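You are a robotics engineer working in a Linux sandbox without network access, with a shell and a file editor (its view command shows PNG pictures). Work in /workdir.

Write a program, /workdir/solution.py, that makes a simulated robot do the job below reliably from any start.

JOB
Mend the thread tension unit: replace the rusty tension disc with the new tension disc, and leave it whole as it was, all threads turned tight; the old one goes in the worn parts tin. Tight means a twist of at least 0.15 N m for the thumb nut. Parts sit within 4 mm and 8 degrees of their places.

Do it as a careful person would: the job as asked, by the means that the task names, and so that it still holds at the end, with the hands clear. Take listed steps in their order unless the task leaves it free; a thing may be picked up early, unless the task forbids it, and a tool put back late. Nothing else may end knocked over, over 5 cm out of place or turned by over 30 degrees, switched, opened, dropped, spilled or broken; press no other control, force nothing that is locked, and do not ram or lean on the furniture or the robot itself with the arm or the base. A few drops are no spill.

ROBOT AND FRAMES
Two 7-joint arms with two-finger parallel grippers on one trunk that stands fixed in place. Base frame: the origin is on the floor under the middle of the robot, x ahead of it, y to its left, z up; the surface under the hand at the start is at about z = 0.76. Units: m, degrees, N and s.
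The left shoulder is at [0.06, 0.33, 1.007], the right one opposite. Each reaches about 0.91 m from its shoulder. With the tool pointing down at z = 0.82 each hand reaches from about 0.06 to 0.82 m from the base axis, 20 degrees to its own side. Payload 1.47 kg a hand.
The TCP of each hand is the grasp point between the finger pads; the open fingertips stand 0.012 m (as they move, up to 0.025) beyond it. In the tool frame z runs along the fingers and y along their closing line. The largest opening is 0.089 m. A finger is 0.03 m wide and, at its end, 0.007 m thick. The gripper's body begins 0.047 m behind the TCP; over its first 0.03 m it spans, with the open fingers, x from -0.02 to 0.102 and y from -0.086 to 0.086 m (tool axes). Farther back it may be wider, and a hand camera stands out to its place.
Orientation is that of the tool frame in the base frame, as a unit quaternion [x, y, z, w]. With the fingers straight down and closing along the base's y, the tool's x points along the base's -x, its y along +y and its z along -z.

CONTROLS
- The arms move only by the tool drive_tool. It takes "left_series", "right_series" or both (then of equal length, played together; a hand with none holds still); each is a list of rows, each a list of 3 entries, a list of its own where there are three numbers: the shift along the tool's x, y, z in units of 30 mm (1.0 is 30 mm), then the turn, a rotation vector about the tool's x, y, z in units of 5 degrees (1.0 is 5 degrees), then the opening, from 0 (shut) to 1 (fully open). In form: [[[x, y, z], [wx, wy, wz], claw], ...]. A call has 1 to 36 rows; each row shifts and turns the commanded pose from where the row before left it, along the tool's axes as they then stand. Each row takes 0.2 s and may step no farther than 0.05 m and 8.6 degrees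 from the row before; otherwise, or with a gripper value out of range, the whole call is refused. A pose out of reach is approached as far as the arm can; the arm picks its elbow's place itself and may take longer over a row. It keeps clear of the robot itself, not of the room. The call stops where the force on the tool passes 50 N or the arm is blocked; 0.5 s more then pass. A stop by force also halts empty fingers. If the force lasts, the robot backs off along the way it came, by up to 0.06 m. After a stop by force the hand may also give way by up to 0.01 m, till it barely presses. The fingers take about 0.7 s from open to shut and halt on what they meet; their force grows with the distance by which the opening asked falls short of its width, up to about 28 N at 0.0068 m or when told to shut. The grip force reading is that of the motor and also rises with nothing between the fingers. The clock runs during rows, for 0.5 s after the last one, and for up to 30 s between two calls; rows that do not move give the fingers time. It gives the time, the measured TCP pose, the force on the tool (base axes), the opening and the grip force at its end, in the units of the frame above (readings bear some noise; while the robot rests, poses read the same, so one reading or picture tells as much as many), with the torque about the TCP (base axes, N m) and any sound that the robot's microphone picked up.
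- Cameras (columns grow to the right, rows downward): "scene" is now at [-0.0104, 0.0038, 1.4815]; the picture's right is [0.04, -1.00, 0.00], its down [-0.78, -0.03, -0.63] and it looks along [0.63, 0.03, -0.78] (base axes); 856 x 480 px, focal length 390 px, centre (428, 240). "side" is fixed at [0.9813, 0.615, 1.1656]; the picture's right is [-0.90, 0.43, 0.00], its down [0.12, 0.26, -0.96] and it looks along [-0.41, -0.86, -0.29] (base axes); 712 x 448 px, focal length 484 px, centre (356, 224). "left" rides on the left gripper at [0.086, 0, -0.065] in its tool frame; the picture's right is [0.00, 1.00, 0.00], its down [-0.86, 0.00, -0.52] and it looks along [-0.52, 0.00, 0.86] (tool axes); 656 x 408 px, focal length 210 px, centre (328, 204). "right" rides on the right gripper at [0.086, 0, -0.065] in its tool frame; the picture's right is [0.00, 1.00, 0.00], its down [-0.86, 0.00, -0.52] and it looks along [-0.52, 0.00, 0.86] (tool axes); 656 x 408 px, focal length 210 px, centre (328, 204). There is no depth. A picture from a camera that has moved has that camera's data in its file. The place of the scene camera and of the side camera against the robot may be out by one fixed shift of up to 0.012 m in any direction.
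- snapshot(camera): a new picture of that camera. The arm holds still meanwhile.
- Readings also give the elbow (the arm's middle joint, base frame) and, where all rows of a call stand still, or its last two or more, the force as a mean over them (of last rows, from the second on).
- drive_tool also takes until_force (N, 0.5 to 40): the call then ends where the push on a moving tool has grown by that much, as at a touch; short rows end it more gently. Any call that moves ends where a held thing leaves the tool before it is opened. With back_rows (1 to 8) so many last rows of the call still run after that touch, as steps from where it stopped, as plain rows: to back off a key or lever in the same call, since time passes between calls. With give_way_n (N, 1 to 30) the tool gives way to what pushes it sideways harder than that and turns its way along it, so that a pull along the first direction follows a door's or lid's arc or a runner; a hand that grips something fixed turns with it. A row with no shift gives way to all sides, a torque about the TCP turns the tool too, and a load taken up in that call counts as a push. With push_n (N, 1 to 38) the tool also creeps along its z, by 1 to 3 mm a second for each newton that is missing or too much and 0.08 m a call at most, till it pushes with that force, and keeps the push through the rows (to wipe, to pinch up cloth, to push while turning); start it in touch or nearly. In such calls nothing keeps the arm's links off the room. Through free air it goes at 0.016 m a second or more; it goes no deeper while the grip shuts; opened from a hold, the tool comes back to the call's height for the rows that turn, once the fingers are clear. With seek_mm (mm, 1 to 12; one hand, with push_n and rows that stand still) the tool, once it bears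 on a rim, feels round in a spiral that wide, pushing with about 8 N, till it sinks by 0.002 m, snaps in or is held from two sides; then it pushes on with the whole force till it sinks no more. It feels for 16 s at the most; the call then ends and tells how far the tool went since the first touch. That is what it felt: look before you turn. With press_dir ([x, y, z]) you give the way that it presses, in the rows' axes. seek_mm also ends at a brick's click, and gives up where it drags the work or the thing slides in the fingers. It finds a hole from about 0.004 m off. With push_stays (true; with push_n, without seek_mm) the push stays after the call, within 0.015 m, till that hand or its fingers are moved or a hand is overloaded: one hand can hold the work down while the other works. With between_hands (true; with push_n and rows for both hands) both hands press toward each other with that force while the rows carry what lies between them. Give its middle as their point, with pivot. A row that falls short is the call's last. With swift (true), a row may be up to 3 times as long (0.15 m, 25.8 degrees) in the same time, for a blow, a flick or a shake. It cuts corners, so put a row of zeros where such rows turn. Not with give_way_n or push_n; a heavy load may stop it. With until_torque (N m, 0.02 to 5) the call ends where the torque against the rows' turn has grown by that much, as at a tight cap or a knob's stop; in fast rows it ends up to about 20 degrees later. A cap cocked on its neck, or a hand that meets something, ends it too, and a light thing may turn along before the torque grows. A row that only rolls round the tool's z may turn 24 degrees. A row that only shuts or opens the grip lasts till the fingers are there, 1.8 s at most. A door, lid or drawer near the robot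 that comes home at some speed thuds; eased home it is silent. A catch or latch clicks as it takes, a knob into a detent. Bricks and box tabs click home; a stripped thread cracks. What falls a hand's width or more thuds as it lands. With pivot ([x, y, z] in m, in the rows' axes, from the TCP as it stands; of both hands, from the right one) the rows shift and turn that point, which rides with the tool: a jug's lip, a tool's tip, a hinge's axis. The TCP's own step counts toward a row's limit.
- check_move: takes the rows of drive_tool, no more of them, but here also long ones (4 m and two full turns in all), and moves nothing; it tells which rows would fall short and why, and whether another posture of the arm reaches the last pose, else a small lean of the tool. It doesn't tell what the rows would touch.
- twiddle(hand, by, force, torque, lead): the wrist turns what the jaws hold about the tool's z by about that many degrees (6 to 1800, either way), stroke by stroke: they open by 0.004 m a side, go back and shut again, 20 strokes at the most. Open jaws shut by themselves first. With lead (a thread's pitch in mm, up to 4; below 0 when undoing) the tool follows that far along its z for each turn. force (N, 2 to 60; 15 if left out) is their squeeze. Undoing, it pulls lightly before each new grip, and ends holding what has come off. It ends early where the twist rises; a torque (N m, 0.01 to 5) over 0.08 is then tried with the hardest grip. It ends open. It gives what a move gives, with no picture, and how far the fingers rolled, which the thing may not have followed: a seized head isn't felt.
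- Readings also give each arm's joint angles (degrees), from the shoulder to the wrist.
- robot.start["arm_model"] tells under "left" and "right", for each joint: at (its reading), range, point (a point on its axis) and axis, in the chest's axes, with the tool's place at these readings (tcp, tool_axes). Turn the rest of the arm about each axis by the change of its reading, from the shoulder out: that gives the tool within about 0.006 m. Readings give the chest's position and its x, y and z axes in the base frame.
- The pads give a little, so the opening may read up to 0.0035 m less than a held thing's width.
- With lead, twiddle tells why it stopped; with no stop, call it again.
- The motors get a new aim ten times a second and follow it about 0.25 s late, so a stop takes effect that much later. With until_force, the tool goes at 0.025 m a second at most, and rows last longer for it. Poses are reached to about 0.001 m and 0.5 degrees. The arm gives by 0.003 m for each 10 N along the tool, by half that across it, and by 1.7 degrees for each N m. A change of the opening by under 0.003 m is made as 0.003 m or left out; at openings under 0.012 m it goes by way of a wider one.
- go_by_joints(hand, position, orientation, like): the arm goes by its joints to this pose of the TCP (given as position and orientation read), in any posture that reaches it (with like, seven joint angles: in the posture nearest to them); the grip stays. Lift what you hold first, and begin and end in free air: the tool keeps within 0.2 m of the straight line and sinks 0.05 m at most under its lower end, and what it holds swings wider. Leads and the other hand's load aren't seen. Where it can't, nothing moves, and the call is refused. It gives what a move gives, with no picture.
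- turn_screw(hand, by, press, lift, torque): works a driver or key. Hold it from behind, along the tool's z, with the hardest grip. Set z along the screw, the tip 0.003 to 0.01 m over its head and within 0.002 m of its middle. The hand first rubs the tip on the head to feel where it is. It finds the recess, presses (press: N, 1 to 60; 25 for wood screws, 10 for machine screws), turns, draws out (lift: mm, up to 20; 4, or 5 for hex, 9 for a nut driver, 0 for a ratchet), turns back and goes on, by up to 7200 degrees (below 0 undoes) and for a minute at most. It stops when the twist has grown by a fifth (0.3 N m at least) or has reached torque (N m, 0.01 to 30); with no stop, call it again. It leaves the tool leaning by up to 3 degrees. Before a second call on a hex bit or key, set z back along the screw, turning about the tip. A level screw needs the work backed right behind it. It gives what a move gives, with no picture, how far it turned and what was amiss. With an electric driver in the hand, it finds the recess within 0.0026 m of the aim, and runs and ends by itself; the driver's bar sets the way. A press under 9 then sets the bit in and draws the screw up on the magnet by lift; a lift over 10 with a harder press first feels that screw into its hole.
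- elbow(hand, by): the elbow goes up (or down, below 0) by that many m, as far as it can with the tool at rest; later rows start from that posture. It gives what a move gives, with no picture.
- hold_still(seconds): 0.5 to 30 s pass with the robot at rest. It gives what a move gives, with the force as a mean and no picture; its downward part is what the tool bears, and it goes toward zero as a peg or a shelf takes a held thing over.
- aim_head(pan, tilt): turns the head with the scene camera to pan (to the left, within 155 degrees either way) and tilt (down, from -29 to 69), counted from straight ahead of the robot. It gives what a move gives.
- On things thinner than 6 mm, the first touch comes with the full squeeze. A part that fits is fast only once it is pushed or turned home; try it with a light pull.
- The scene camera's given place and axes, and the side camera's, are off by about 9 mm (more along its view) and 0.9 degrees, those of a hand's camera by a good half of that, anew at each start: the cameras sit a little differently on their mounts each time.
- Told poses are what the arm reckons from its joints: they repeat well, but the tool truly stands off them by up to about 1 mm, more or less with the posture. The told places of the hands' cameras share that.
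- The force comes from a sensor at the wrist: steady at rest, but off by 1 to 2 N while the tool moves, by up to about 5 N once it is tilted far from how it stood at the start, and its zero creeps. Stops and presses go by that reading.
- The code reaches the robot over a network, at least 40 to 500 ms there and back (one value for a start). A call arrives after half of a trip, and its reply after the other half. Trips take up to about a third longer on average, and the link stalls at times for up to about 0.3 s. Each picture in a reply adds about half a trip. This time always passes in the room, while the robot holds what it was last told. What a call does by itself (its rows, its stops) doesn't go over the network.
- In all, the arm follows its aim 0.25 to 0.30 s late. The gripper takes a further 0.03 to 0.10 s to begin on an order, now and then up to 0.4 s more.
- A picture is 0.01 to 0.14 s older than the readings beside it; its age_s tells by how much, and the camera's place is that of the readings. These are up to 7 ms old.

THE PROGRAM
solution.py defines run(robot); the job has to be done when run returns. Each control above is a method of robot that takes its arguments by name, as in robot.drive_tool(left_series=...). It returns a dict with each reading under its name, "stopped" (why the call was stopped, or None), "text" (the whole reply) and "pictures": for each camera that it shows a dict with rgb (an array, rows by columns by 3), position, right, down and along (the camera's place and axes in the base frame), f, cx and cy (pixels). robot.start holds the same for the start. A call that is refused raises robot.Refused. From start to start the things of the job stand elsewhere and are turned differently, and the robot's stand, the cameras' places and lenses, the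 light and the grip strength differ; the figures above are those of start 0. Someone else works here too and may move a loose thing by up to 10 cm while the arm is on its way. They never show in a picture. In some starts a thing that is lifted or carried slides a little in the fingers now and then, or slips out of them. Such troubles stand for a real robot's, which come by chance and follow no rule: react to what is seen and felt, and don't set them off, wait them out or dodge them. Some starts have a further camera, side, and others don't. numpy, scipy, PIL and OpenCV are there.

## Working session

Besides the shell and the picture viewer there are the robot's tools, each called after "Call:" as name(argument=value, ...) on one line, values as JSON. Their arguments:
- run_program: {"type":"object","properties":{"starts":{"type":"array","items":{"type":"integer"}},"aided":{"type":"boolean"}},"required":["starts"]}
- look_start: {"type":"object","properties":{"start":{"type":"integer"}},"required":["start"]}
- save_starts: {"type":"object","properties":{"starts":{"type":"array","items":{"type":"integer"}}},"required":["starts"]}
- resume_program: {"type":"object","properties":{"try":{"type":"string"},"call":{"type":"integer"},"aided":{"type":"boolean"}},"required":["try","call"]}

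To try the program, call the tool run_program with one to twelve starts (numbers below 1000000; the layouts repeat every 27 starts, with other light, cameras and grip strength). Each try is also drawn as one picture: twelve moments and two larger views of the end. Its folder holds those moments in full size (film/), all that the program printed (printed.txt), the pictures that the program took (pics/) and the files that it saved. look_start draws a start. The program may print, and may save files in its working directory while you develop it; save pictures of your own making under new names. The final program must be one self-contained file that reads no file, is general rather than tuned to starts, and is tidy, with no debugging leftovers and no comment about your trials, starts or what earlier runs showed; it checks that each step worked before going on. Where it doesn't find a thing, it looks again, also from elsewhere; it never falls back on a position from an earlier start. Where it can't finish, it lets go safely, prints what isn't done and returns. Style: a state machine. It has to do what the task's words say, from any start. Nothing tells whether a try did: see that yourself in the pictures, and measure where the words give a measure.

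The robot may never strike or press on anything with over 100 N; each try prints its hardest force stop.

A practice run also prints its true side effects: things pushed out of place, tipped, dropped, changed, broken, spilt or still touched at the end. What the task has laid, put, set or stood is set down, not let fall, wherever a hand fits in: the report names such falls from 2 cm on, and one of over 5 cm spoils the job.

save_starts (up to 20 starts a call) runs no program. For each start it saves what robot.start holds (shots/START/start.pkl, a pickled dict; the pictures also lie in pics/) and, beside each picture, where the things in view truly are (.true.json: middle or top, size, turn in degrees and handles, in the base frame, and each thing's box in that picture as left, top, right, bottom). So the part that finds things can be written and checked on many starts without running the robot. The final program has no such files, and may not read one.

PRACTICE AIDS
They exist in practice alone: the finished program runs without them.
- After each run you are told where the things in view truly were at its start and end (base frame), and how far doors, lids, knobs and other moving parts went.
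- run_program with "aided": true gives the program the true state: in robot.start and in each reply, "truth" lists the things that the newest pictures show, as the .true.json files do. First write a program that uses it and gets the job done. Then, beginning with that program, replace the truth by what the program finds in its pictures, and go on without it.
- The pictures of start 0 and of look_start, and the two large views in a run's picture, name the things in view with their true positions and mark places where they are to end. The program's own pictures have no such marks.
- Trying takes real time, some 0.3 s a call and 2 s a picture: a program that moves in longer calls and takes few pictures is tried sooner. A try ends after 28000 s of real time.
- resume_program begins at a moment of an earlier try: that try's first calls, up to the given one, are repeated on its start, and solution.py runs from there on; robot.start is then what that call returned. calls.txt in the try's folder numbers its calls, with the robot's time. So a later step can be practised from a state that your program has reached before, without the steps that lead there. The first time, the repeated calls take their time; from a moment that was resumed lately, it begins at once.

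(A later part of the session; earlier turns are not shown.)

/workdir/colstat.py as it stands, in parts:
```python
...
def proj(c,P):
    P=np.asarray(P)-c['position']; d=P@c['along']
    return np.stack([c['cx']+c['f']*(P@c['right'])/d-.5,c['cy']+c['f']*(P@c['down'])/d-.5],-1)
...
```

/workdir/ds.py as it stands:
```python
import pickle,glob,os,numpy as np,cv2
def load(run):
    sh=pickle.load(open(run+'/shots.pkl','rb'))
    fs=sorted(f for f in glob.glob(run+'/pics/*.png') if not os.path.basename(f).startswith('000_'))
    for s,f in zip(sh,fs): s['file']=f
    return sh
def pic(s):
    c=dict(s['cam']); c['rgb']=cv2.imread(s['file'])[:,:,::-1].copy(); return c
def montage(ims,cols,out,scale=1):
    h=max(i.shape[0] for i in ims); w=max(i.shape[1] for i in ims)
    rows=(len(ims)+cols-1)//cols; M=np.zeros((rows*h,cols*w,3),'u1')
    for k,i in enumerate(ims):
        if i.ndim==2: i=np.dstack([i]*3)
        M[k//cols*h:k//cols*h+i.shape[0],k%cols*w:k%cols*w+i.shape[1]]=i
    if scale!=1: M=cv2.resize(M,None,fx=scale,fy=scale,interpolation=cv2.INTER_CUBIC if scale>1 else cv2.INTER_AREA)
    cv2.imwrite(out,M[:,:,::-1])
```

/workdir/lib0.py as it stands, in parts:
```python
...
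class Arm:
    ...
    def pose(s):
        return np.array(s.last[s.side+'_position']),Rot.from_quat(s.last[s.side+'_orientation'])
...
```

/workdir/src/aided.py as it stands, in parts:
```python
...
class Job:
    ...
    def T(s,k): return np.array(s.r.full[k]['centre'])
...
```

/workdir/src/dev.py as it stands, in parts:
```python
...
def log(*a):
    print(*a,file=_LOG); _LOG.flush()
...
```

```bash
cd /workdir; cat > src/head.py <<'EOF'
from dataclasses import dataclass

import cv2
import numpy as np
from scipy import ndimage
from scipy.optimize import least_squares
from scipy.spatial.transform import Rotation

OPEN = 0.0887
COMPLIANCE = np.array([0.00015, 0.00015, 0.0003])
TABLE = 0.76
UP = np.array([0.0, 0.0, 1.0])


@dataclass(frozen=True)
class Part:
    """A round part; heights are counted from its underside, the seat from the table."""
    name: str
    colour: str
    diameter: float
    height: float
    rim: tuple
    seat: float
    clearance: float


@dataclass(frozen=True)
class Box:
    name: str
    colour: str
    length: float
    width: float
    height: float


OLD = Part('rusty disc', 'rust', 0.040, 0.008, (0.0, 0.006), 0.031, 0.0015)
NEW = Part('new disc', 'steel', 0.040, 0.008, (0.0, 0.006), 0.031, 0.002)
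CUP = Part('pressure disc', 'brass', 0.032, 0.008, (0.0, 0.008), 0.039, 0.0025)
SPRING = Part('spring', 'steel', 0.014, 0.021, (0.0, 0.021), 0.042, 0.008)
NUT = Part('thumb nut', 'black', 0.026, 0.015, (0.004, 0.015), 0.063, 0.0025)
BLOCK = Box('block', 'blue', 0.096, 0.072, 0.020)
TIN = Box('tin', 'red', 0.095, 0.075, 0.022)
STUD_TOP = 0.072

# Hue as the log ratios red/green and green/blue against the table: middle and spread.
HUES = {'blue': (-0.14, -0.11, 0.06, 0.06), 'red': (0.72, 0.06, 0.2, 0.12),
        'rust': (0.49, 0.38, 0.13, 0.13), 'brass': (0.24, 1.0, 0.14, 0.4),
        'steel': (0.01, 0.04, 0.08, 0.1), 'black': (0.01, 0.02, 0.1, 0.12)}

EOF
cat > src/vision.py <<'EOF'

# ---------------------------------------------------------------- vision

def unit(vectors):
    return vectors / np.maximum(np.linalg.norm(vectors, axis=-1, keepdims=True), 1e-12)


def ramp(value, low, high):
    return np.clip((value - low) / (high - low), 0, 1)


class View:
    """A picture prepared for measuring; mount is the camera's shift and turn off its told place."""

    def __init__(self, picture, mount=np.zeros(6), opening=None):
        self.picture = picture
        self.remount(mount)
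        rgb = cv2.GaussianBlur(picture['rgb'].astype(np.float32), (0, 0), 0.7) + 6
        rows, columns = rgb.shape[:2]
        middle = rgb[rows // 4:-rows // 3, columns // 3:-columns // 3].reshape(-1, 3)
        brightness = middle.sum(axis=1)
        rgb /= np.median(middle[brightness >= np.median(brightness)], axis=0)
        self.slope = [cv2.Sobel(np.sqrt(rgb), -1, *order, scale=0.25) for order in ((1, 0), (0, 1))]
        self.tone = np.log(rgb)
        self.shade = self.tone.mean(axis=2)
        smooth = cv2.GaussianBlur(self.shade, (0, 0), 0.7)
        self.relief = np.hypot(*np.gradient(smooth))
        self.clear = np.ones((rows, columns), np.float32)
        if opening is not None:
            gap = max(int(picture['f'] * opening / 0.26) - 2, 0)
            tips = int(picture['cy'] + 0.18 * picture['f'])
            self.clear[tips:, :columns // 2 - gap] = self.clear[tips:, columns // 2 + gap:] = 0
        self._colours = {}

    def remount(self, mount):
        told = np.array([self.picture[axis] for axis in ('right', 'down', 'along')])
        self.eye = self.picture['position'] + mount[:3] @ told
        self.axes = Rotation.from_rotvec(mount[3:]).apply(np.eye(3)) @ told

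    def project(self, points):
        local = (points - self.eye) @ self.axes.T
        centre = np.array([self.picture['cx'], self.picture['cy']]) - 0.5
        return centre + self.picture['f'] * local[..., :2] / np.maximum(local[..., 2:], 1e-3)

    @staticmethod
    def sample(image, pixels):
        flat = np.resize(pixels.astype(np.float32), (pixels.size // 2000 + 1, 1000, 2))
        values = cv2.remap(image, flat, None, cv2.INTER_LINEAR).reshape(-1, *image.shape[2:])
        return values[:pixels.size // 2].reshape(pixels.shape[:-1] + image.shape[2:])

    def colour(self, name):
        """How much each pixel looks like this material, from 0 to 1."""
        if name not in self._colours:
            red, green, red_spread, green_spread = HUES[name]
            hue = -np.diff(self.tone, axis=2)
            match = np.exp(-0.25 * (((hue[..., 0] - red) / red_spread) ** 2
                                    + ((hue[..., 1] - green) / green_spread) ** 2) ** 2)
            if name == 'steel':
                match *= ramp(cv2.GaussianBlur(self.relief, (0, 0), 1.5), 0.012, 0.025)
            else:
                match *= ramp(self.shade, -0.3, -0.5) if name in ('black', 'blue') else 1
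            self._colours[name] = (match * self.clear).astype(np.float32)
        return self._colours[name]

    def trace(self, points, tangents):
        """Pixels and normals of a line in space."""
        pixels = self.project(points)
        along = unit(self.project(points + 1e-4 * tangents) - pixels)
        return pixels, along[..., ::-1] * [1, -1]

    def contrast(self, pixels, directions):
        across, down = (self.sample(slope, pixels) for slope in self.slope)
        step = across * directions[..., :1] + down * directions[..., 1:]
        return np.sqrt(np.mean(step ** 2, axis=-1))

    def support(self, points, tangents):
        """The share of an outline's visible length that lies on edges of the picture."""
        pixels, normals = self.trace(points, tangents)
        across = self.contrast(pixels, normals)
        along = self.contrast(pixels, normals[..., ::-1] * [1, -1])
        seen = self.sample(self.clear, pixels)
        edge = np.maximum(across - along, 0) / (across + 0.01)
        return (edge * seen).sum(axis=-1) / np.maximum(seen.sum(axis=-1), 0.4 * seen.shape[-1])

    def edges(self, points, tangents, reach):
        """The strongest edge within so many pixels of each outline point, with its weight."""
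        pixels, normals = self.trace(points, tangents)
        steps = np.linspace(-reach, reach, 25)
        probes = pixels[:, None] + steps[:, None] * normals[:, None]
        profile = self.contrast(probes, normals[:, None])
        best = np.argmax(profile * np.exp(-0.5 * (steps / reach) ** 2), axis=1)
        index = np.arange(len(pixels))
        near = np.exp(-0.5 * (steps - steps[best, None]) ** 2)
        peak = near * np.maximum(profile - 0.7 * profile[index, best, None], 0) + 1e-9 * near
        offset = peak @ steps / peak.sum(axis=1)
        weight = ramp(profile[index, best], 0.006, 0.03) * (np.abs(best - 12) < 12)
        weight *= self.sample(self.clear, probes).min(axis=1)
        return pixels + offset[:, None] * normals, normals, weight


def part_outline(part, centres, axis, eye):
    """Points and tangents on the silhouette of a round part, as seen from the eye."""
    centres = np.asarray(centres)[..., None, :]
    rise = (eye - centres) @ axis
    toward = unit(eye - centres - rise[..., None] * axis)
    aside = np.cross(axis, toward)
    angle = np.linspace(0, 2 * np.pi, 36, endpoint=False) + np.pi / 36
    sides = int(round(8 * (part.rim[1] - part.rim[0]) / part.diameter))
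    level = np.concatenate([-np.sign(np.cos(angle)), np.tile(np.linspace(-1, 1, sides + 2)[1:-1], 2)])
    angle = np.concatenate([angle, np.repeat([np.pi / 2, -np.pi / 2], sides)])[:, None]
    height = (sum(part.rim) - part.height + np.sign(rise) * level * (part.rim[1] - part.rim[0])) / 2
    points = (centres + part.diameter / 2 * (np.cos(angle) * toward + np.sin(angle) * aside)
              + height[..., None] * axis)
    tangents = np.cos(angle) * aside - np.sin(angle) * toward
    tangents[..., 36:, :] = axis
    return points, tangents


def box_outline(box, pose, table):
    """Points and tangents on the upper edges of a box at (x, y, yaw in radians)."""
    first = np.array([np.cos(pose[2]), np.sin(pose[2]), 0])
    second = np.cross(UP, first)
    share = np.linspace(-0.4, 0.4, 14)[:, None]
    centre = np.array([pose[0], pose[1], table + box.height])
    sides = [(centre + sign * depth / 2 * out + share * span * along, np.tile(along, (14, 1)))
             for out, depth, along, span in ((first, box.length, second, box.width),
                                             (second, box.width, first, box.length))
             for sign in (1, -1)]
    return tuple(np.concatenate(lines) for lines in zip(*sides))


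def fit_outlines(outlines, start, spread, reaches=(4, 2.5, 1.5, 1.5)):
    """Adjusts values, known to about spread, till outlines(values) lie on the pictures' edges.

    outlines gives a list of (view, points, tangents).
    """
    start, spread = np.asarray(start, float), np.asarray(spread, float)
    change = np.zeros(len(start))
    for reach in reaches:
        found = [view.edges(points, tangents, reach)
                 for view, points, tangents in outlines(start + change * spread)]

        def errors(trial):
            misses = [weight * np.sum((view.project(points) - pixels) * normals, axis=1)
                      for (view, points, _), (pixels, normals, weight)
                      in zip(outlines(start + trial * spread), found)]
            return np.concatenate(misses + [0.5 * trial])

        change = least_squares(errors, change, loss='soft_l1', f_scale=0.15 * reach, max_nfev=8).x
    return start + change * spread
EOF
cat > t_cal.py <<'EOF'
import sys,time; sys.path.insert(0,'/workdir')
from ds import *
exec(open('/workdir/src/head.py').read()+open('/workdir/src/vision.py').read())
def draw(v,outs,c,r=70,sc=3):
    uv=v.project(np.array(c)); o=np.round(uv).astype(int)
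    im=cv2.resize(cv2.getRectSubPix(v.picture['rgb'],(2*r+1,2*r+1),(float(o[0]),float(o[1]))),None,fx=sc,fy=sc,interpolation=cv2.INTER_CUBIC)
    for P in outs:
        for p in (v.project(P)-o+r+0.5)*sc-0.5: cv2.circle(im,tuple(np.round(p*8).astype(int)),8,(0,255,0),-1,cv2.LINE_AA,3)
    return im
if __name__=='__main__':
  ims=[]; M={}
  for s in (0,1,2,3,4,5,6,7,8,9,11,14):
    sh=load(f'/workdir/runs/013_start{s}'); t0=time.time()
    views=[View(pic(x),opening=0.05) for x in sh[1:7]]; T=sh[1]['truth']['blk']
    def outl(p):
        out=[]
        B=Box('b','blue',p[9],p[10],p[11])
        for v in views:
            v.remount(p[3:9]); out.append((v,*box_outline(B,p,TABLE)))
            N=Part('n','black',p[12],0.015,(0.004,0.015),0,0)
            out.append((v,*part_outline(N,[p[0],p[1],TABLE+0.0705],UP,v.eye)))
        return out
    p0=np.r_[T['centre'][:2],np.radians(T['yaw']),np.zeros(6),0.096,0.072,0.02,0.026]
    p=fit_outlines(outl,p0,[.01,.01,.1,.005,.005,.005,.01,.01,.01,.001,.001,.001,.001],(12,8,5,3,2,1.5,1.5))
    o=outl(p); M[s]=p
    print(s,((p-p0)[:2]*1000).round(1),np.degrees(p-p0)[2].round(1),(p[3:6]*1000).round(1),np.degrees(p[6:9]).round(2),(p[9:]*1000).round(1),np.round([v.support(a,b) for v,a,b in o[2:6]],2),round(time.time()-t0,1))
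    if s in(0,3,8): ims+=[draw(views[i],[o[2*i][1],o[2*i+1][1]],[p[0],p[1],0.8]) for i in(1,2,3)]
  montage(ims,3,'/workdir/pics/a.png'); pickle.dump(M,open('/workdir/mounts.pkl','wb'))
EOF
python3 t_cal.py
```

```text
Traceback (most recent call last):
  File "/workdir/t_cal.py", line 24, in <module>
    p=fit_outlines(outl,p0,[.01,.01,.1,.005,.005,.005,.01,.01,.01,.001,.001,.001,.001],(12,8,5,3,2,1.5,1.5))
  File "<string>", line 198, in fit_outlines
  File "<string>", line 193, in errors
ValueError: operands could not be broadcast together with shapes (44,2) (42,2) 
```

View /workdir/pics/a.png

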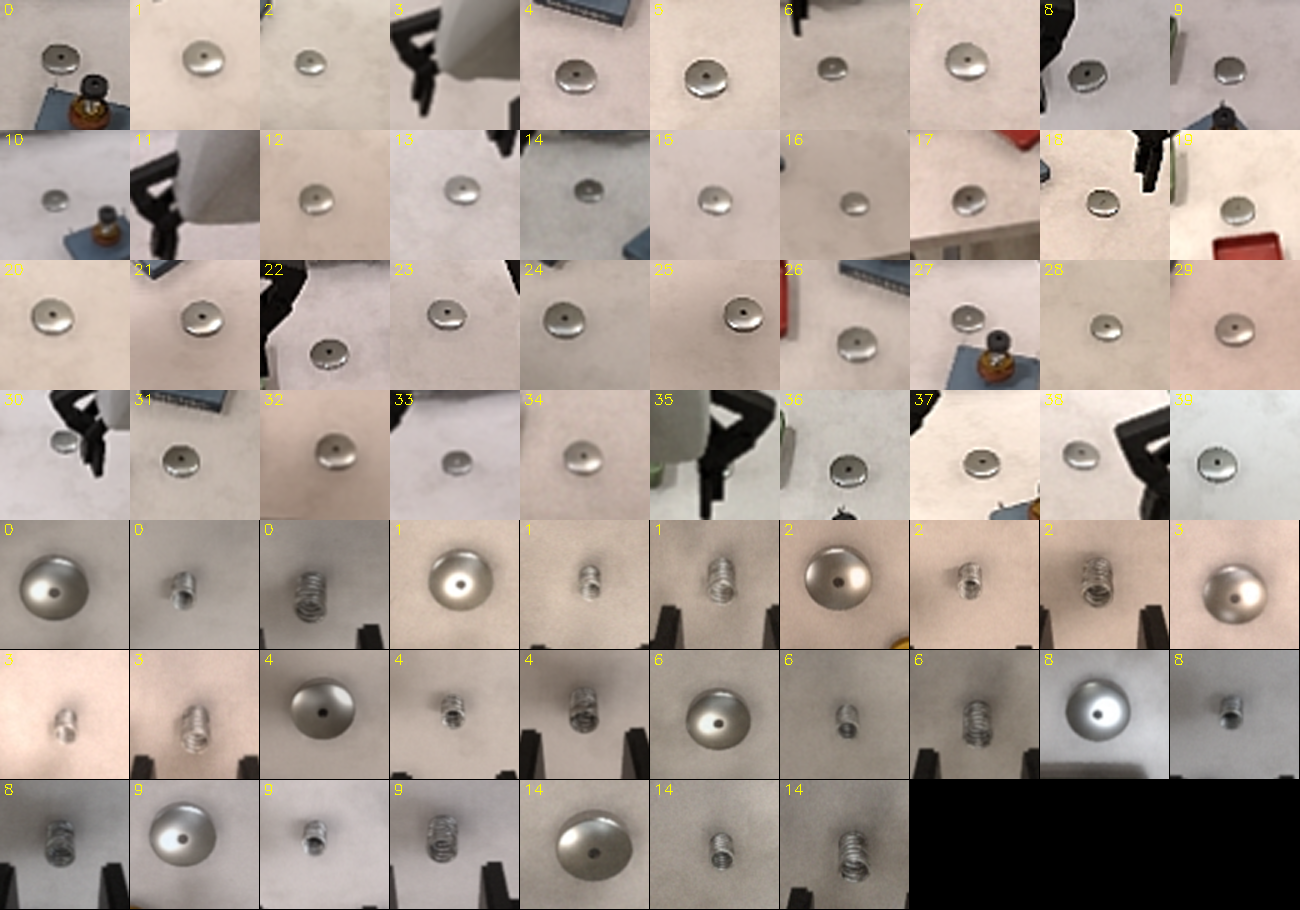

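```bash
cd /workdir; sed -i 's|sides = int(round(8 \* (part.rim\[1\] - part.rim\[0\]) / part.diameter))|sides = int((part.rim[1] - part.rim[0]) / 0.0025)|' src/vision.py; python3 t_cal.py
```

```text
0 [-0.9  0. ] 0.1 [ 4.9 -3.6 12. ] [ 0.3  -0.17  0.32] [98.4 74.2 12.7 23.9] [0.72 0.68 0.71 0.64] 0.7
1 [0.1 0.9] -0.6 [-2.3  2.2 -0.7] [ 0.21 -0.37  0.84] [99.1 73.3 15.  23.9] [0.7  0.67 0.75 0.67] 0.6
2 [ 0.2 -0.7] 0.4 [3.2 3.  6. ] [ 0.22 -0.27 -0.01] [100.1  75.   12.5  24.5] [0.69 0.73 0.72 0.65] 0.6
3 [-0.2 -0.3] -0.6 [ -0.3  -7.6 -10.9] [-0.33 -0.38  0.41] [102.9  79.   14.3  25.6] [0.74 0.68 0.74 0.66] 0.6
4 [ 0.2 -1.1] 0.2 [-3.   3.5 -8.3] [0.47 0.82 0.35] [100.1  77.6  15.2  25.2] [0.74 0.71 0.73 0.68] 0.6
5 [0.4 0.8] -1.2 [-4.5  5.  -7.1] [ 0.85 -0.48  1.34] [98.3 73.9 12.8 23.8] [0.7  0.63 0.74 0.67] 0.6
6 [-0.5  0.7] -0.4 [-1.9 -2.1 -0.7] [ 0.73 -0.38  0.58] [97.4 73.6 15.6 24.2] [0.76 0.63 0.65 0.7 ] 0.7
7 [ 0.1 -0.2] -0.7 [ 6.1 -5.4 -2.8] [-0.18  0.02  0.03] [99.3 76.2 16.5 25. ] [0.72 0.72 0.74 0.72] 0.6
8 [1.6 1.2] 0.8 [ 1.2  1.7 -1.2] [-0.34  0.2  -0.31] [97.2 74.1 16.9 24. ] [0.77 0.77 0.73 0.69] 0.6
9 [-1.   0.7] 0.2 [6.2 5.4 1.6] [ 0.77 -0.03  0.19] [99.6 76.  13.2 24.3] [0.77 0.76 0.75 0.69] 0.6
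11 [-0.6  0.6] -0.6 [ 6.1 -0.   0. ] [-0.08  0.47  0.01] [97.4 73.1 16.8 24.3] [0.7  0.66 0.74 0.67] 0.6
14 [ 0.3 -0.3] -1.3 [-2.7 -0.9 10.2] [ 1.3  -0.73  0.15] [98.9 73.8 13.2 23.9] [0.71 0.69 0.76 0.63] 0.6
```

View /workdir/pics/a.png

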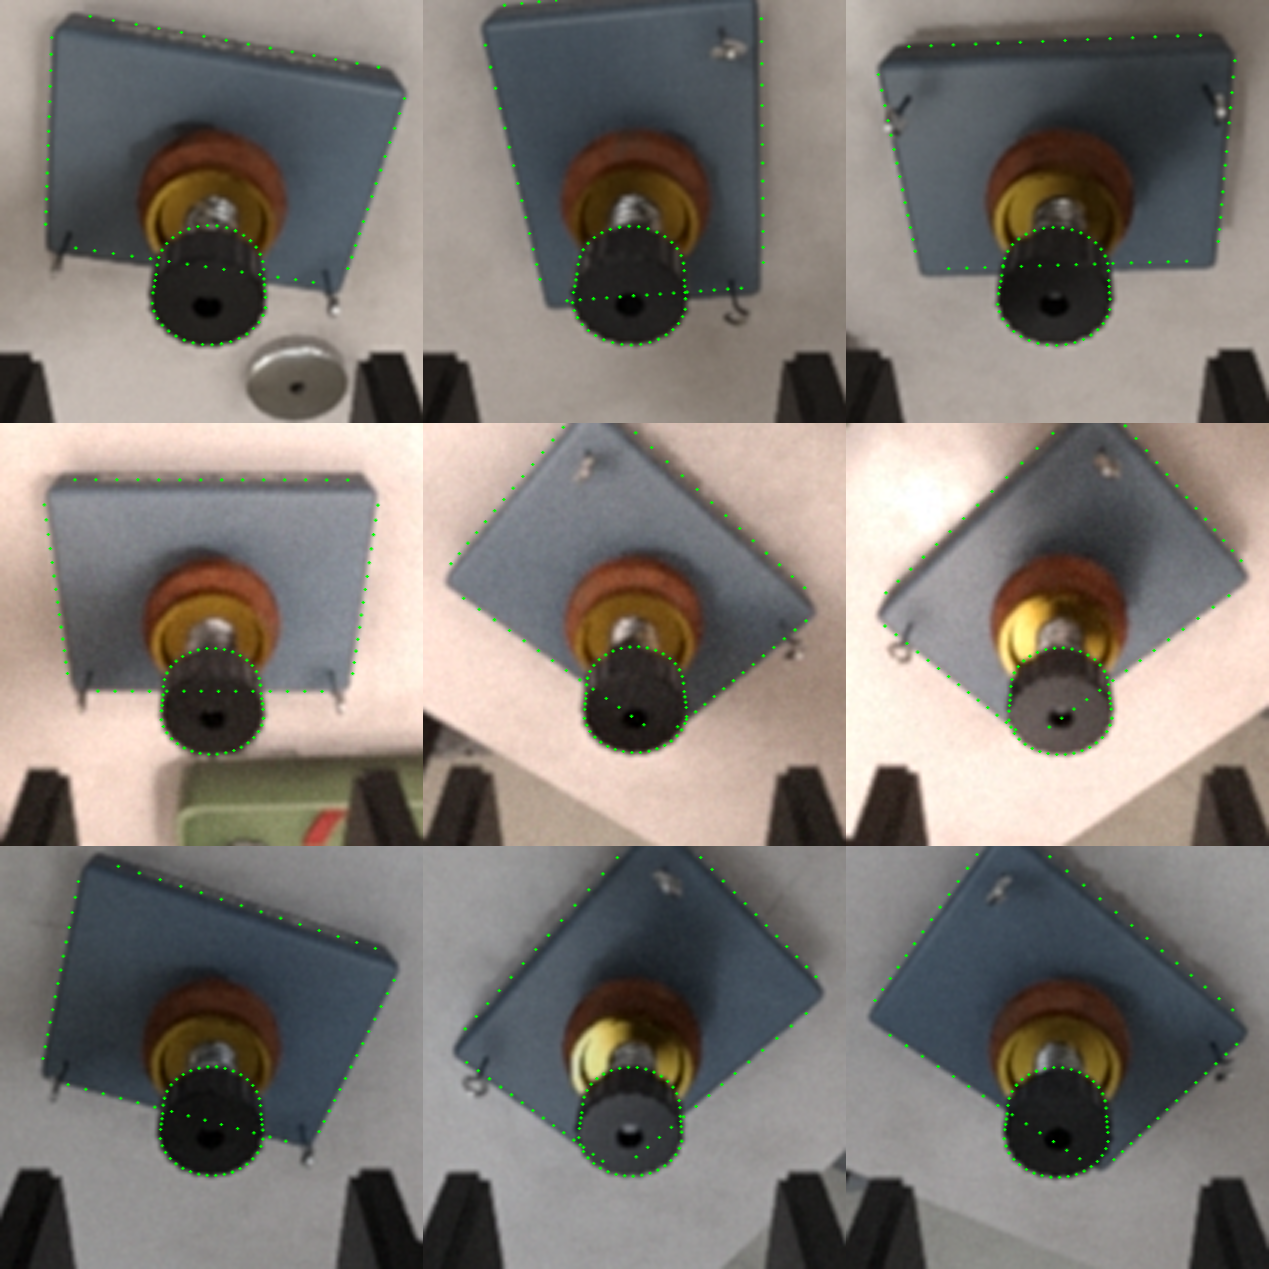

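```bash
cd /workdir; python3 - <<'EOF'
s=open('src/vision.py').read()
a=s.index('def box_outline'); b=s.index('def fit_outlines')
s=s[:a]+'''def box_outline(box, pose, eye):
    """Points and tangents on the silhouette of a box at (x, y, z of its foot, yaw in radians)."""
    first = np.array([np.cos(pose[3]), np.sin(pose[3]), 0])
    second = np.cross(UP, first)
    share = np.linspace(-0.4, 0.4, 14)[:, None]
    points, tangents = [], []
    for out, depth, along, span in ((first, box.length, second, box.width),
                                    (second, box.width, first, box.length)):
        for side in (out, -out):
            middle = pose[:3] + depth / 2 * side
            points.append(middle + share * span * along + box.height * UP * ((eye - middle) @ side < 0))
            tangents.append(np.tile(along, (len(share), 1)))
    return np.concatenate(points), np.concatenate(tangents)


'''+s[b:]
open('src/vision.py','w').write(s)
s=open('t_cal.py').read()
s=s.replace("box_outline(B,p,TABLE)","box_outline(B,np.array([p[0],p[1],TABLE,p[2]]),v.eye)")
s=s.replace("0.026]\n","0.025]\n")
open('t_cal.py','w').write(s)
EOF
python3 t_cal.py
```

```text
0 [-0.8 -0.1] 0.1 [ 5.1 -4.3  6.9] [ 0.3 -0.2  0.3] [97.8 73.  17.6 24.8] [0.78 0.68 0.75 0.66] 0.7
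1 [-0.1  0.9] -0.3 [-2.6  2.  -2.8] [ 0.26 -0.34  0.54] [96.2 71.9 18.3 24.2] [0.74 0.68 0.74 0.69] 0.7
2 [ 0.2 -0.8] -0.2 [3.4 3.3 5.8] [ 0.33 -0.29  0.68] [96.8 72.4 17.7 24.6] [0.75 0.72 0.77 0.64] 0.6
3 [-0.3 -0.3] 0.0 [-1.1 -6.2 -6.4] [-0.03 -0.17 -0.13] [97.  72.  19.  24.7] [0.78 0.68 0.74 0.66] 0.6
4 [ 0.3 -1.2] 0.2 [-2.3  4.6 -5. ] [0.81 0.59 0.3 ] [96.9 71.5 18.7 24.6] [0.76 0.71 0.74 0.66] 0.6
5 [0.6 0.8] -0.3 [ -4.9   4.3 -11. ] [ 0.63 -0.46  0.35] [97.  72.3 17.8 24.4] [0.81 0.66 0.79 0.69] 0.6
6 [-0.7  0.7] -0.1 [-1.7 -3.9 -2.2] [ 0.15 -0.47  0.38] [95.8 71.4 19.2 24.4] [0.79 0.67 0.79 0.72] 0.6
7 [ 0.1 -0.2] -1.1 [ 5.4 -3.8 -1.2] [0.29 0.25 0.29] [95.9 70.9 19.5 24.7] [0.76 0.73 0.74 0.72] 0.6
8 [1.6 1.2] -0.1 [ 1.8  2.2 -0.2] [-0.16  0.01  0.35] [94.6 69.6 20.1 23.8] [0.79 0.77 0.79 0.69] 0.6
9 [-1.2  0.8] -1.2 [6.3 5.2 3.3] [ 0.63 -0.09  1.31] [96.1 71.8 17.8 24. ] [0.79 0.71 0.78 0.72] 0.6
11 [-0.7  0.6] 0.1 [ 6.1 -0.  -1.5] [-0.    0.43 -0.36] [95.6 71.  19.5 24.5] [0.78 0.67 0.74 0.67] 0.6
14 [ 0.5 -0.1] -0.4 [-3.9 -4.   7.1] [ 0.22 -0.31 -0.38] [95.7 71.5 19.5 24.5] [0.77 0.69 0.76 0.64] 0.6
```

```bash
cd /workdir; sed -i "s/NUT = Part('thumb nut', 'black', 0.026/NUT = Part('thumb nut', 'black', 0.025/; s/BLOCK = Box('block', 'blue', 0.096, 0.072, 0.020)/BLOCK = Box('block', 'blue', 0.096, 0.072, 0.019)/" src/head.py
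cat > vz.py <<'EOF'
import sys,time; sys.path.insert(0,'/workdir')
from ds import *
exec(open('/workdir/src/head.py').read()+open('/workdir/src/vision.py').read())
K={'nut':NUT,'cup':CUP,'old':OLD,'new':NEW,'spr':SPRING}
def draw(v,outs,c,r=70,sc=3,txt=''):
    uv=v.project(np.array(c)); o=np.round(uv).astype(int)
    im=cv2.resize(cv2.getRectSubPix(v.picture['rgb'],(2*r+1,2*r+1),(float(o[0]),float(o[1]))),None,fx=sc,fy=sc,interpolation=cv2.INTER_CUBIC)
    for P in outs:
        for p in (v.project(P)-o+r+0.5)*sc-0.5: cv2.circle(im,tuple(np.round(p*8).astype(int)),6,(0,255,0),-1,cv2.LINE_AA,3)
    cv2.putText(im,txt,(3,14),0,0.45,(255,255,0))
    return im
def paint(v):
    o=np.zeros(v.shade.shape+(3,))
    for k,c in dict(blue=(0,80,255),red=(255,0,0),rust=(255,120,0),brass=(255,255,0),steel=(200,200,200),black=(0,130,0)).items(): o+=v.colour(k)[...,None]*c
    return np.clip(o,0,255).astype('u1')
EOF
cat > t_cal2.py <<'EOF'
exec(open('/workdir/vz.py').read())
M={}
for s in (0,1,2,3,4,5,6,7,8,9,11,14):
    sh=load(f'/workdir/runs/013_start{s}')
    views=[View(pic(x),opening=0.05) for x in sh[1:7]]; T=sh[1]['truth']['blk']
    def outl(p):
        out=[]
        for v in views:
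            v.remount(p[4:]); out+=[(v,*box_outline(BLOCK,p[:4],v.eye)),(v,*part_outline(NUT,p[:3]+0.0705*UP,UP,v.eye))]
        return out
    p0=np.r_[T['centre'][:2],TABLE,np.radians(T['yaw']),np.zeros(6)]
    p=fit_outlines(outl,p0,[.01,.01,1e-5,.1,.005,.005,.005,.01,.01,.01],(12,8,5,3,2,1.5,1.5)); M[s]=(p[4:],(p-p0)[:3])
    print(s,((p-p0)[:2]*1000).round(1),np.degrees(p-p0)[3].round(1),(p[4:7]*1000).round(1),np.degrees(p[7:]).round(2))
pickle.dump(M,open('/workdir/mounts.pkl','wb'))
ims=[]
for s,i in ((3,0),(3,32),(8,0),(1,31)):
    sh=load(f'/workdir/runs/013_start{s}'); v=View(pic(sh[i]),opening=None if i==0 else sh[i]['last'][sh[i]['camera']+'_gripper_width'])
    f=(lambda a:a[:408,100:756]) if i==0 else (lambda a:a)
    ims+=[f(v.picture['rgb']),f(paint(v))]
montage(ims,2,'/workdir/pics/a.png')
EOF
python3 t_cal2.py
```

```text
0 [-0.9 -0. ] 0.4 [ 4.7 -4.4  8.1] [ 0.18 -0.07  0.  ]
1 [0.  0.9] -0.1 [-2.8  1.5 -3.9] [ 0.04 -0.28  0.29]
2 [ 0.2 -0.8] -0.1 [3.3 2.7 5.5] [ 0.08 -0.27  0.59]
3 [-0.3 -0.3] -0.0 [-1.  -5.5 -5.5] [ 0.16 -0.18 -0.13]
4 [ 0.3 -1.1] 0.3 [-2.5  4.7 -5.2] [0.82 0.66 0.2 ]
5 [0.6 0.8] -0.1 [ -5.1   4.  -10.9] [ 0.49 -0.39  0.1 ]
6 [-0.6  0.7] -0.2 [-1.4 -4.2 -3.2] [ 0.08 -0.57  0.49]
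7 [ 0.1 -0.3] -1.3 [ 5.6 -3.7 -1.6] [0.35 0.2  0.39]
8 [1.7 1.2] 0.5 [ 1.   1.7 -3.6] [-0.29  0.3  -0.15]
9 [-1.2  0.7] -1.5 [6.6 4.5 1.6] [ 0.31 -0.16  1.59]
11 [-0.7  0.6] 0.0 [ 6.3 -0.  -2.5] [ 0.01  0.37 -0.29]
14 [ 0.5 -0.1] -0.5 [-3.6 -4.1  6.4] [ 0.19 -0.4  -0.3 ]
```

View /workdir/pics/a.png

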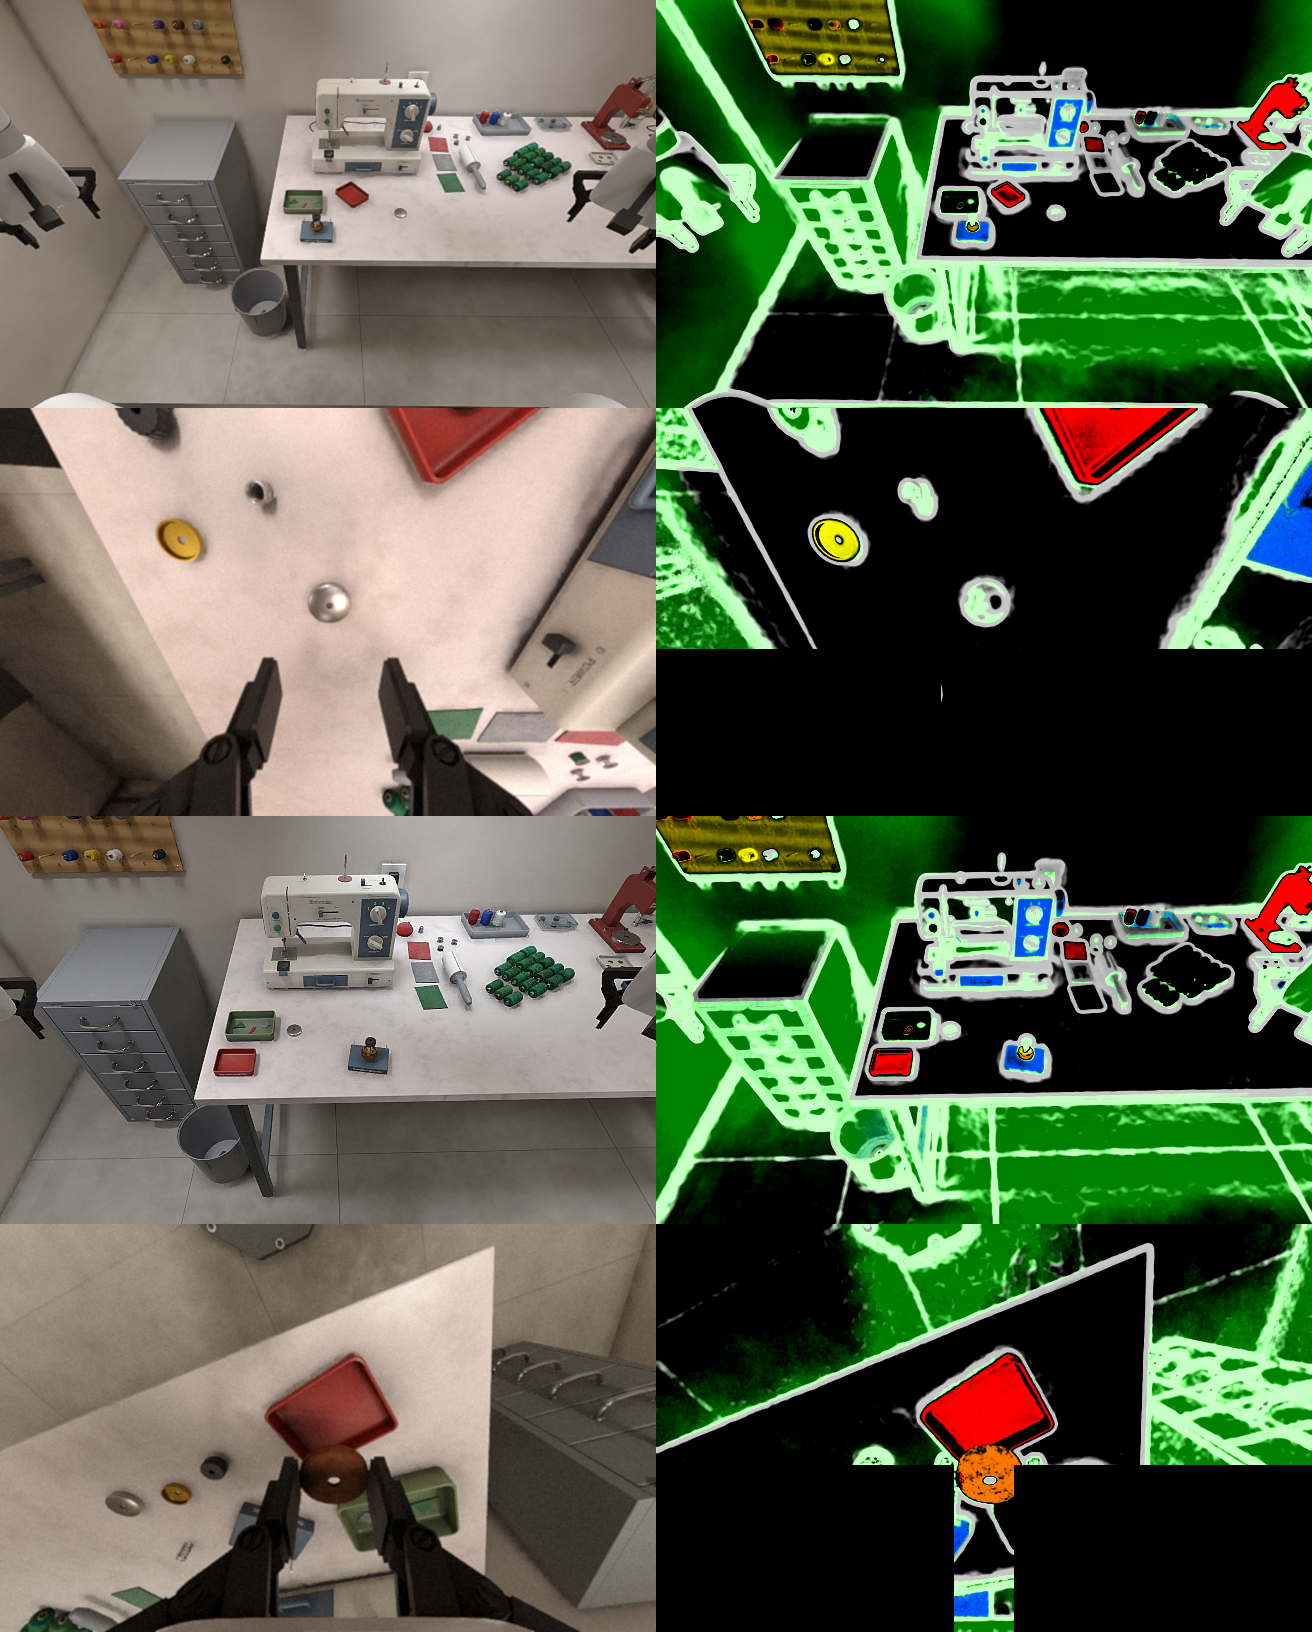

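```bash
cd /workdir; cat >> src/vision.py <<'EOF'


def part_score(view, part, centres, axis=UP):
    """How well the picture shows the part at each of these places, from 0 to 1."""
    points, tangents = part_outline(part, centres, axis, view.eye)
    spokes = points[..., ::2, :] - np.asarray(centres)[..., None, :]
    inner = view.project(np.concatenate([points[..., ::2, :] - share * spokes for share in (0.25, 0.6)], -2))
    seen = view.sample(view.clear, inner)
    colour = view.sample(view.colour(part.colour), inner).sum(-1) / np.maximum(seen.sum(-1), 0.4 * seen.shape[-1])
    pixels, normals = view.trace(points, tangents)
    outward = np.sign(np.sum((pixels - view.project(centres)[..., None, :]) * normals, -1, keepdims=True))
    calm = view.sample(view.calm, pixels + 6 * outward * normals).mean(-1)
    return view.support(points, tangents) * colour * (0.4 + 0.6 * calm)


def part_candidates(view, part, around, radius, axis=UP):
    """Places of the part's middle on the level of around, best first, with their scores."""
    step = max(0.0012, np.linalg.norm(around - view.eye) / view.picture['f'])
    ticks = np.arange(-radius, radius + step, step)
    grid = np.stack(np.meshgrid(ticks, ticks, [0.0]), -1).reshape(-1, 3)
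    grid = around + grid[np.linalg.norm(grid, axis=1) <= radius]
    size = int(0.7 * part.diameter / step) | 1
    grid = grid[view.sample(cv2.blur(view.colour(part.colour), (size, size)), view.project(grid)) > 0.35]
    scores = np.concatenate([[]] + [part_score(view, part, grid[first:first + 4000], axis)
                                    for first in range(0, len(grid), 4000)])
    found = []
    while len(grid) and len(found) < 4:
        found.append((scores.max(), grid[scores.argmax()]))
        apart = np.linalg.norm(grid - found[-1][1], axis=1) > part.diameter / 2
        grid, scores = grid[apart], scores[apart]
    return found
EOF
python3 - <<'EOF'
s=open('/workdir/src/vision.py').read()
s=s.replace("""        self.clear = np.ones""","""        self.calm = ramp(self.relief, 0.04, 0.02).astype(np.float32)
        self.clear = np.ones""")
open('/workdir/src/vision.py','w').write(s)
EOF
cat > t_find.py <<'EOF'
exec(open('/workdir/vz.py').read())
from collections import defaultdict
M=pickle.load(open('/workdir/mounts.pkl','rb'))
R=defaultdict(list); bad=[]; t0=time.time(); n=0
for s in (0,1,2,3,4,6,8,9,14):
    sh=load(f'/workdir/runs/013_start{s}'); m,off=M[s]
    for i,x in enumerate(sh):
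        if i==0 or i%3: continue
        l=x['last']; side=x['camera']; tcp=np.array(l[side+'_position'])
        if l[side+'_gripper_force']>8 or tcp[2]<0.86: continue
        v=View(pic(x),m,l[side+'_gripper_width'])
        for k,P in K.items():
            p=np.array(x['truth'][k]['centre'])+off
            c=np.array([tcp[0],tcp[1],TABLE+P.height/2]); n+=1
            F=part_candidates(v,P,c,0.14); uv=v.project(p)
            vis=p[2]<0.775 and np.hypot(*(p-c)[:2])<0.13 and 20<uv[1]<225 and 20<uv[0]<636
            tr=[sc for sc,q in F if np.hypot(*(q-p)[:2])<0.006]; fa=[(sc,q) for sc,q in F if np.hypot(*(q-p)[:2])>(0.015 if p[2]<0.775 else 0.06)]
            if vis: R[k+' true'].append(max(tr+[0]))
            if vis and max(tr+[0])<0.35: bad.append(draw(v,[part_outline(P,p,UP,v.eye)[0]],p,30,2,'T %d.%d %s %.2f'%(s,i,k,max(tr+[0]))))
            if fa:
                R[k+' false'].append(fa[0][0])
                if fa[0][0]>0.3: bad.append(draw(v,[part_outline(P,fa[0][1],UP,v.eye)[0]],fa[0][1],30,2,'F %d.%d %s %.2f'%(s,i,k,fa[0][0])))
for k in sorted(R): print(k,len(R[k]),np.percentile(R[k],[0,5,50,95,100]).round(2))
print((time.time()-t0)/n,len(bad)); montage(bad[::max(1,len(bad)//50)][:50],10,'/workdir/pics/a.png')
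EOF
python3 t_find.py
```

```text
cup false 8 [0.02 0.02 0.04 0.05 0.05]
cup true 7 [0.59 0.63 0.75 0.81 0.82]
new false 69 [0.1  0.13 0.41 0.55 0.65]
new true 13 [0.33 0.34 0.58 0.69 0.76]
nut false 65 [0.08 0.13 0.34 0.67 0.72]
nut true 19 [0.5  0.52 0.69 0.74 0.79]
old false 6 [0.06 0.06 0.07 0.09 0.09]
old true 5 [0.   0.08 0.47 0.61 0.65]
spr false 66 [0.2  0.21 0.39 0.65 0.68]
spr true 8 [0.   0.15 0.51 0.63 0.64]
0.07201652872389641 136
```

View /workdir/pics/a.png

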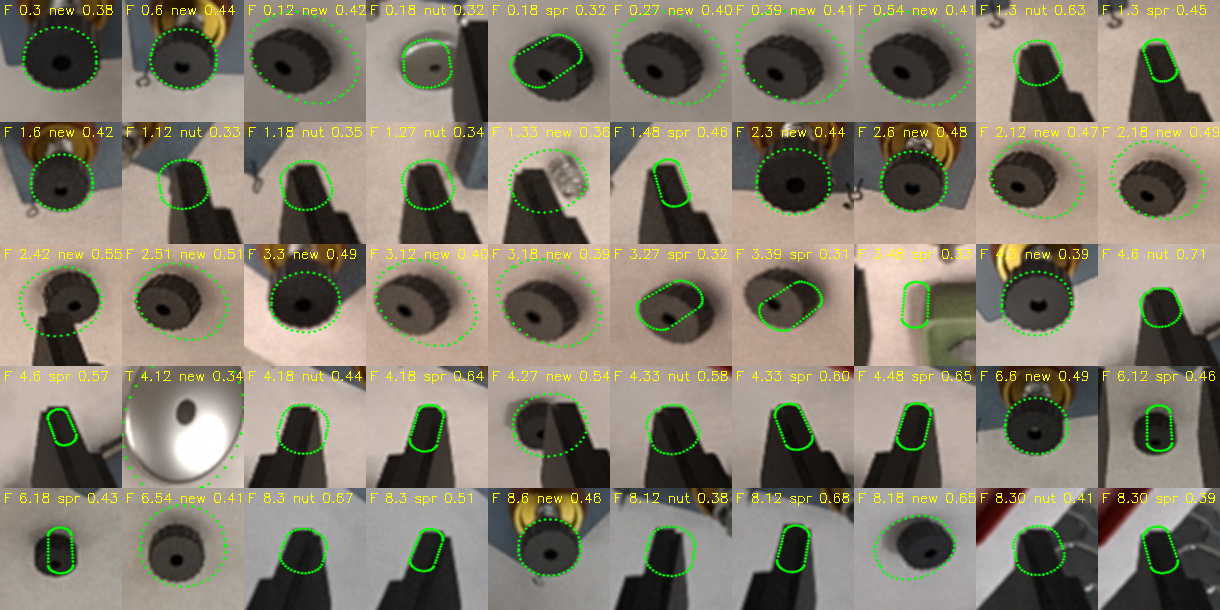

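```bash
cd /workdir; python3 - <<'EOF'
s=open('/workdir/src/vision.py').read()
s=s.replace("mount=np.zeros(6), opening=None):","mount=np.zeros(6), fingertips=None):")
a=s.index("        if opening is not None:"); b=s.index("        self._colours = {}")
s=s[:a]+"""        if fingertips is not None:
            for corners in self.project(fingertips):
                top = max(int(corners[:, 1].min()) - 4, 0)
                if corners[:, 0].mean() < self.project(fingertips)[..., 0].mean():
                    self.clear[top:, :max(int(corners[:, 0].max()) + 4, 0)] = 0
                else:
                    self.clear[top:, max(int(corners[:, 0].min()) - 3, 0):] = 0
"""+s[b:]
a=s.index("    def support("); b=s.index("    def edges(")
s=s[:a]+'''    def share(self, values, pixels):
        """The mean of the values at those pixels that the fingers leave in sight."""
        seen = self.sample(self.clear, pixels)
        return (values * seen).sum(axis=-1) / np.maximum(seen.sum(axis=-1), 0.45 * seen.shape[-1])

    def support(self, points, tangents, inside):
        """How much of an outline round this inner point lies on sharp edges, and the pixels outside it."""
        pixels, normals = self.trace(points, tangents)
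        normals *= np.sign(np.sum((pixels - self.project(inside)[..., None, :]) * normals, -1, keepdims=True))
        across = self.contrast(pixels, normals)
        rivals = np.maximum(self.contrast(pixels, normals[..., ::-1] * [1, -1]),
                            self.contrast(pixels + 3 * normals, normals))
        return self.share(np.maximum(across - rivals, 0) / (across + 0.008), pixels), pixels + 6 * normals

'''+s[b:]
a=s.index("def part_score("); b=s.index("def part_candidates(")
s=s[:a]+'''def part_score(view, part, centres, axis=UP):
    """How well the picture shows the part at each of these places, from 0 to 1."""
    points, tangents = part_outline(part, centres, axis, view.eye)
    support, outer = view.support(points, tangents, centres)
    spokes = points[..., ::2, :] - np.asarray(centres)[..., None, :]
    inner = view.project(np.concatenate([points[..., ::2, :] - share * spokes for share in (0.25, 0.6)], -2))
    colour = view.share(view.sample(view.colour(part.colour), inner), inner)
    calm = view.share(view.sample(view.calm, outer), outer)
    lighter = np.percentile(view.sample(view.shade, inner), 70, -1) - np.median(view.sample(view.shade, outer), -1)
    dark = ramp(lighter, -0.3, -0.6)
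    tone = {'black': dark, 'steel': 1 - dark}.get(part.colour, 1)
    return np.sqrt(support * colour) * (0.4 + 0.6 * calm) * (0.5 + 0.5 * tone)


'''+s[b:]
s=s.replace("""            if name == 'steel':
                match *= ramp(cv2.GaussianBlur(self.relief, (0, 0), 1.5), 0.012, 0.025)
""","""            if name == 'steel':
                match *= np.maximum(ramp(cv2.GaussianBlur(self.relief, (0, 0), 1.5), 0.012, 0.025),
                                    ramp(self.shade, -0.4, -0.6))
""")
open('/workdir/src/vision.py','w').write(s)
s=open('/workdir/vz.py').read()
s+='''
def tip_length(width): return np.sqrt(0.055 ** 2 - ((width - 0.018) / 2) ** 2) - 0.0297
def tips(x):
    l=x['last']; side=x['camera']; w=l[side+'_gripper_width']
    R=Rotation.from_quat(l[side+'_orientation'])
    return np.array([R.apply([[xx,sg*w/2,tip_length(w)] for xx in(-0.009,0.009)])+l[side+'_position'] for sg in(1,-1)])
'''
open('/workdir/vz.py','w').write(s)
s=open('/workdir/t_find.py').read()
s=s.replace("View(pic(x),m,l[side+'_gripper_width'])","View(pic(x),m,tips(x))").replace("i%3","i%2").replace("<0.35","<0.55").replace(">0.3:",">0.45:")
open('/workdir/t_find.py','w').write(s)
EOF
python3 t_find.py
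```

```text
cup false 12 [0.13 0.14 0.16 0.19 0.19]
cup true 11 [0.   0.22 0.72 0.81 0.81]
new false 94 [0.24 0.29 0.45 0.6  0.68]
new true 17 [0.52 0.53 0.64 0.78 0.83]
nut false 91 [0.1  0.15 0.28 0.44 0.58]
nut true 23 [0.59 0.6  0.72 0.8  0.82]
old false 8 [0.15 0.15 0.17 0.2  0.2 ]
old true 7 [0.43 0.45 0.53 0.56 0.57]
spr false 91 [0.35 0.36 0.43 0.57 0.68]
spr true 14 [0.46 0.51 0.66 0.69 0.69]
0.07210293518869501 103
```

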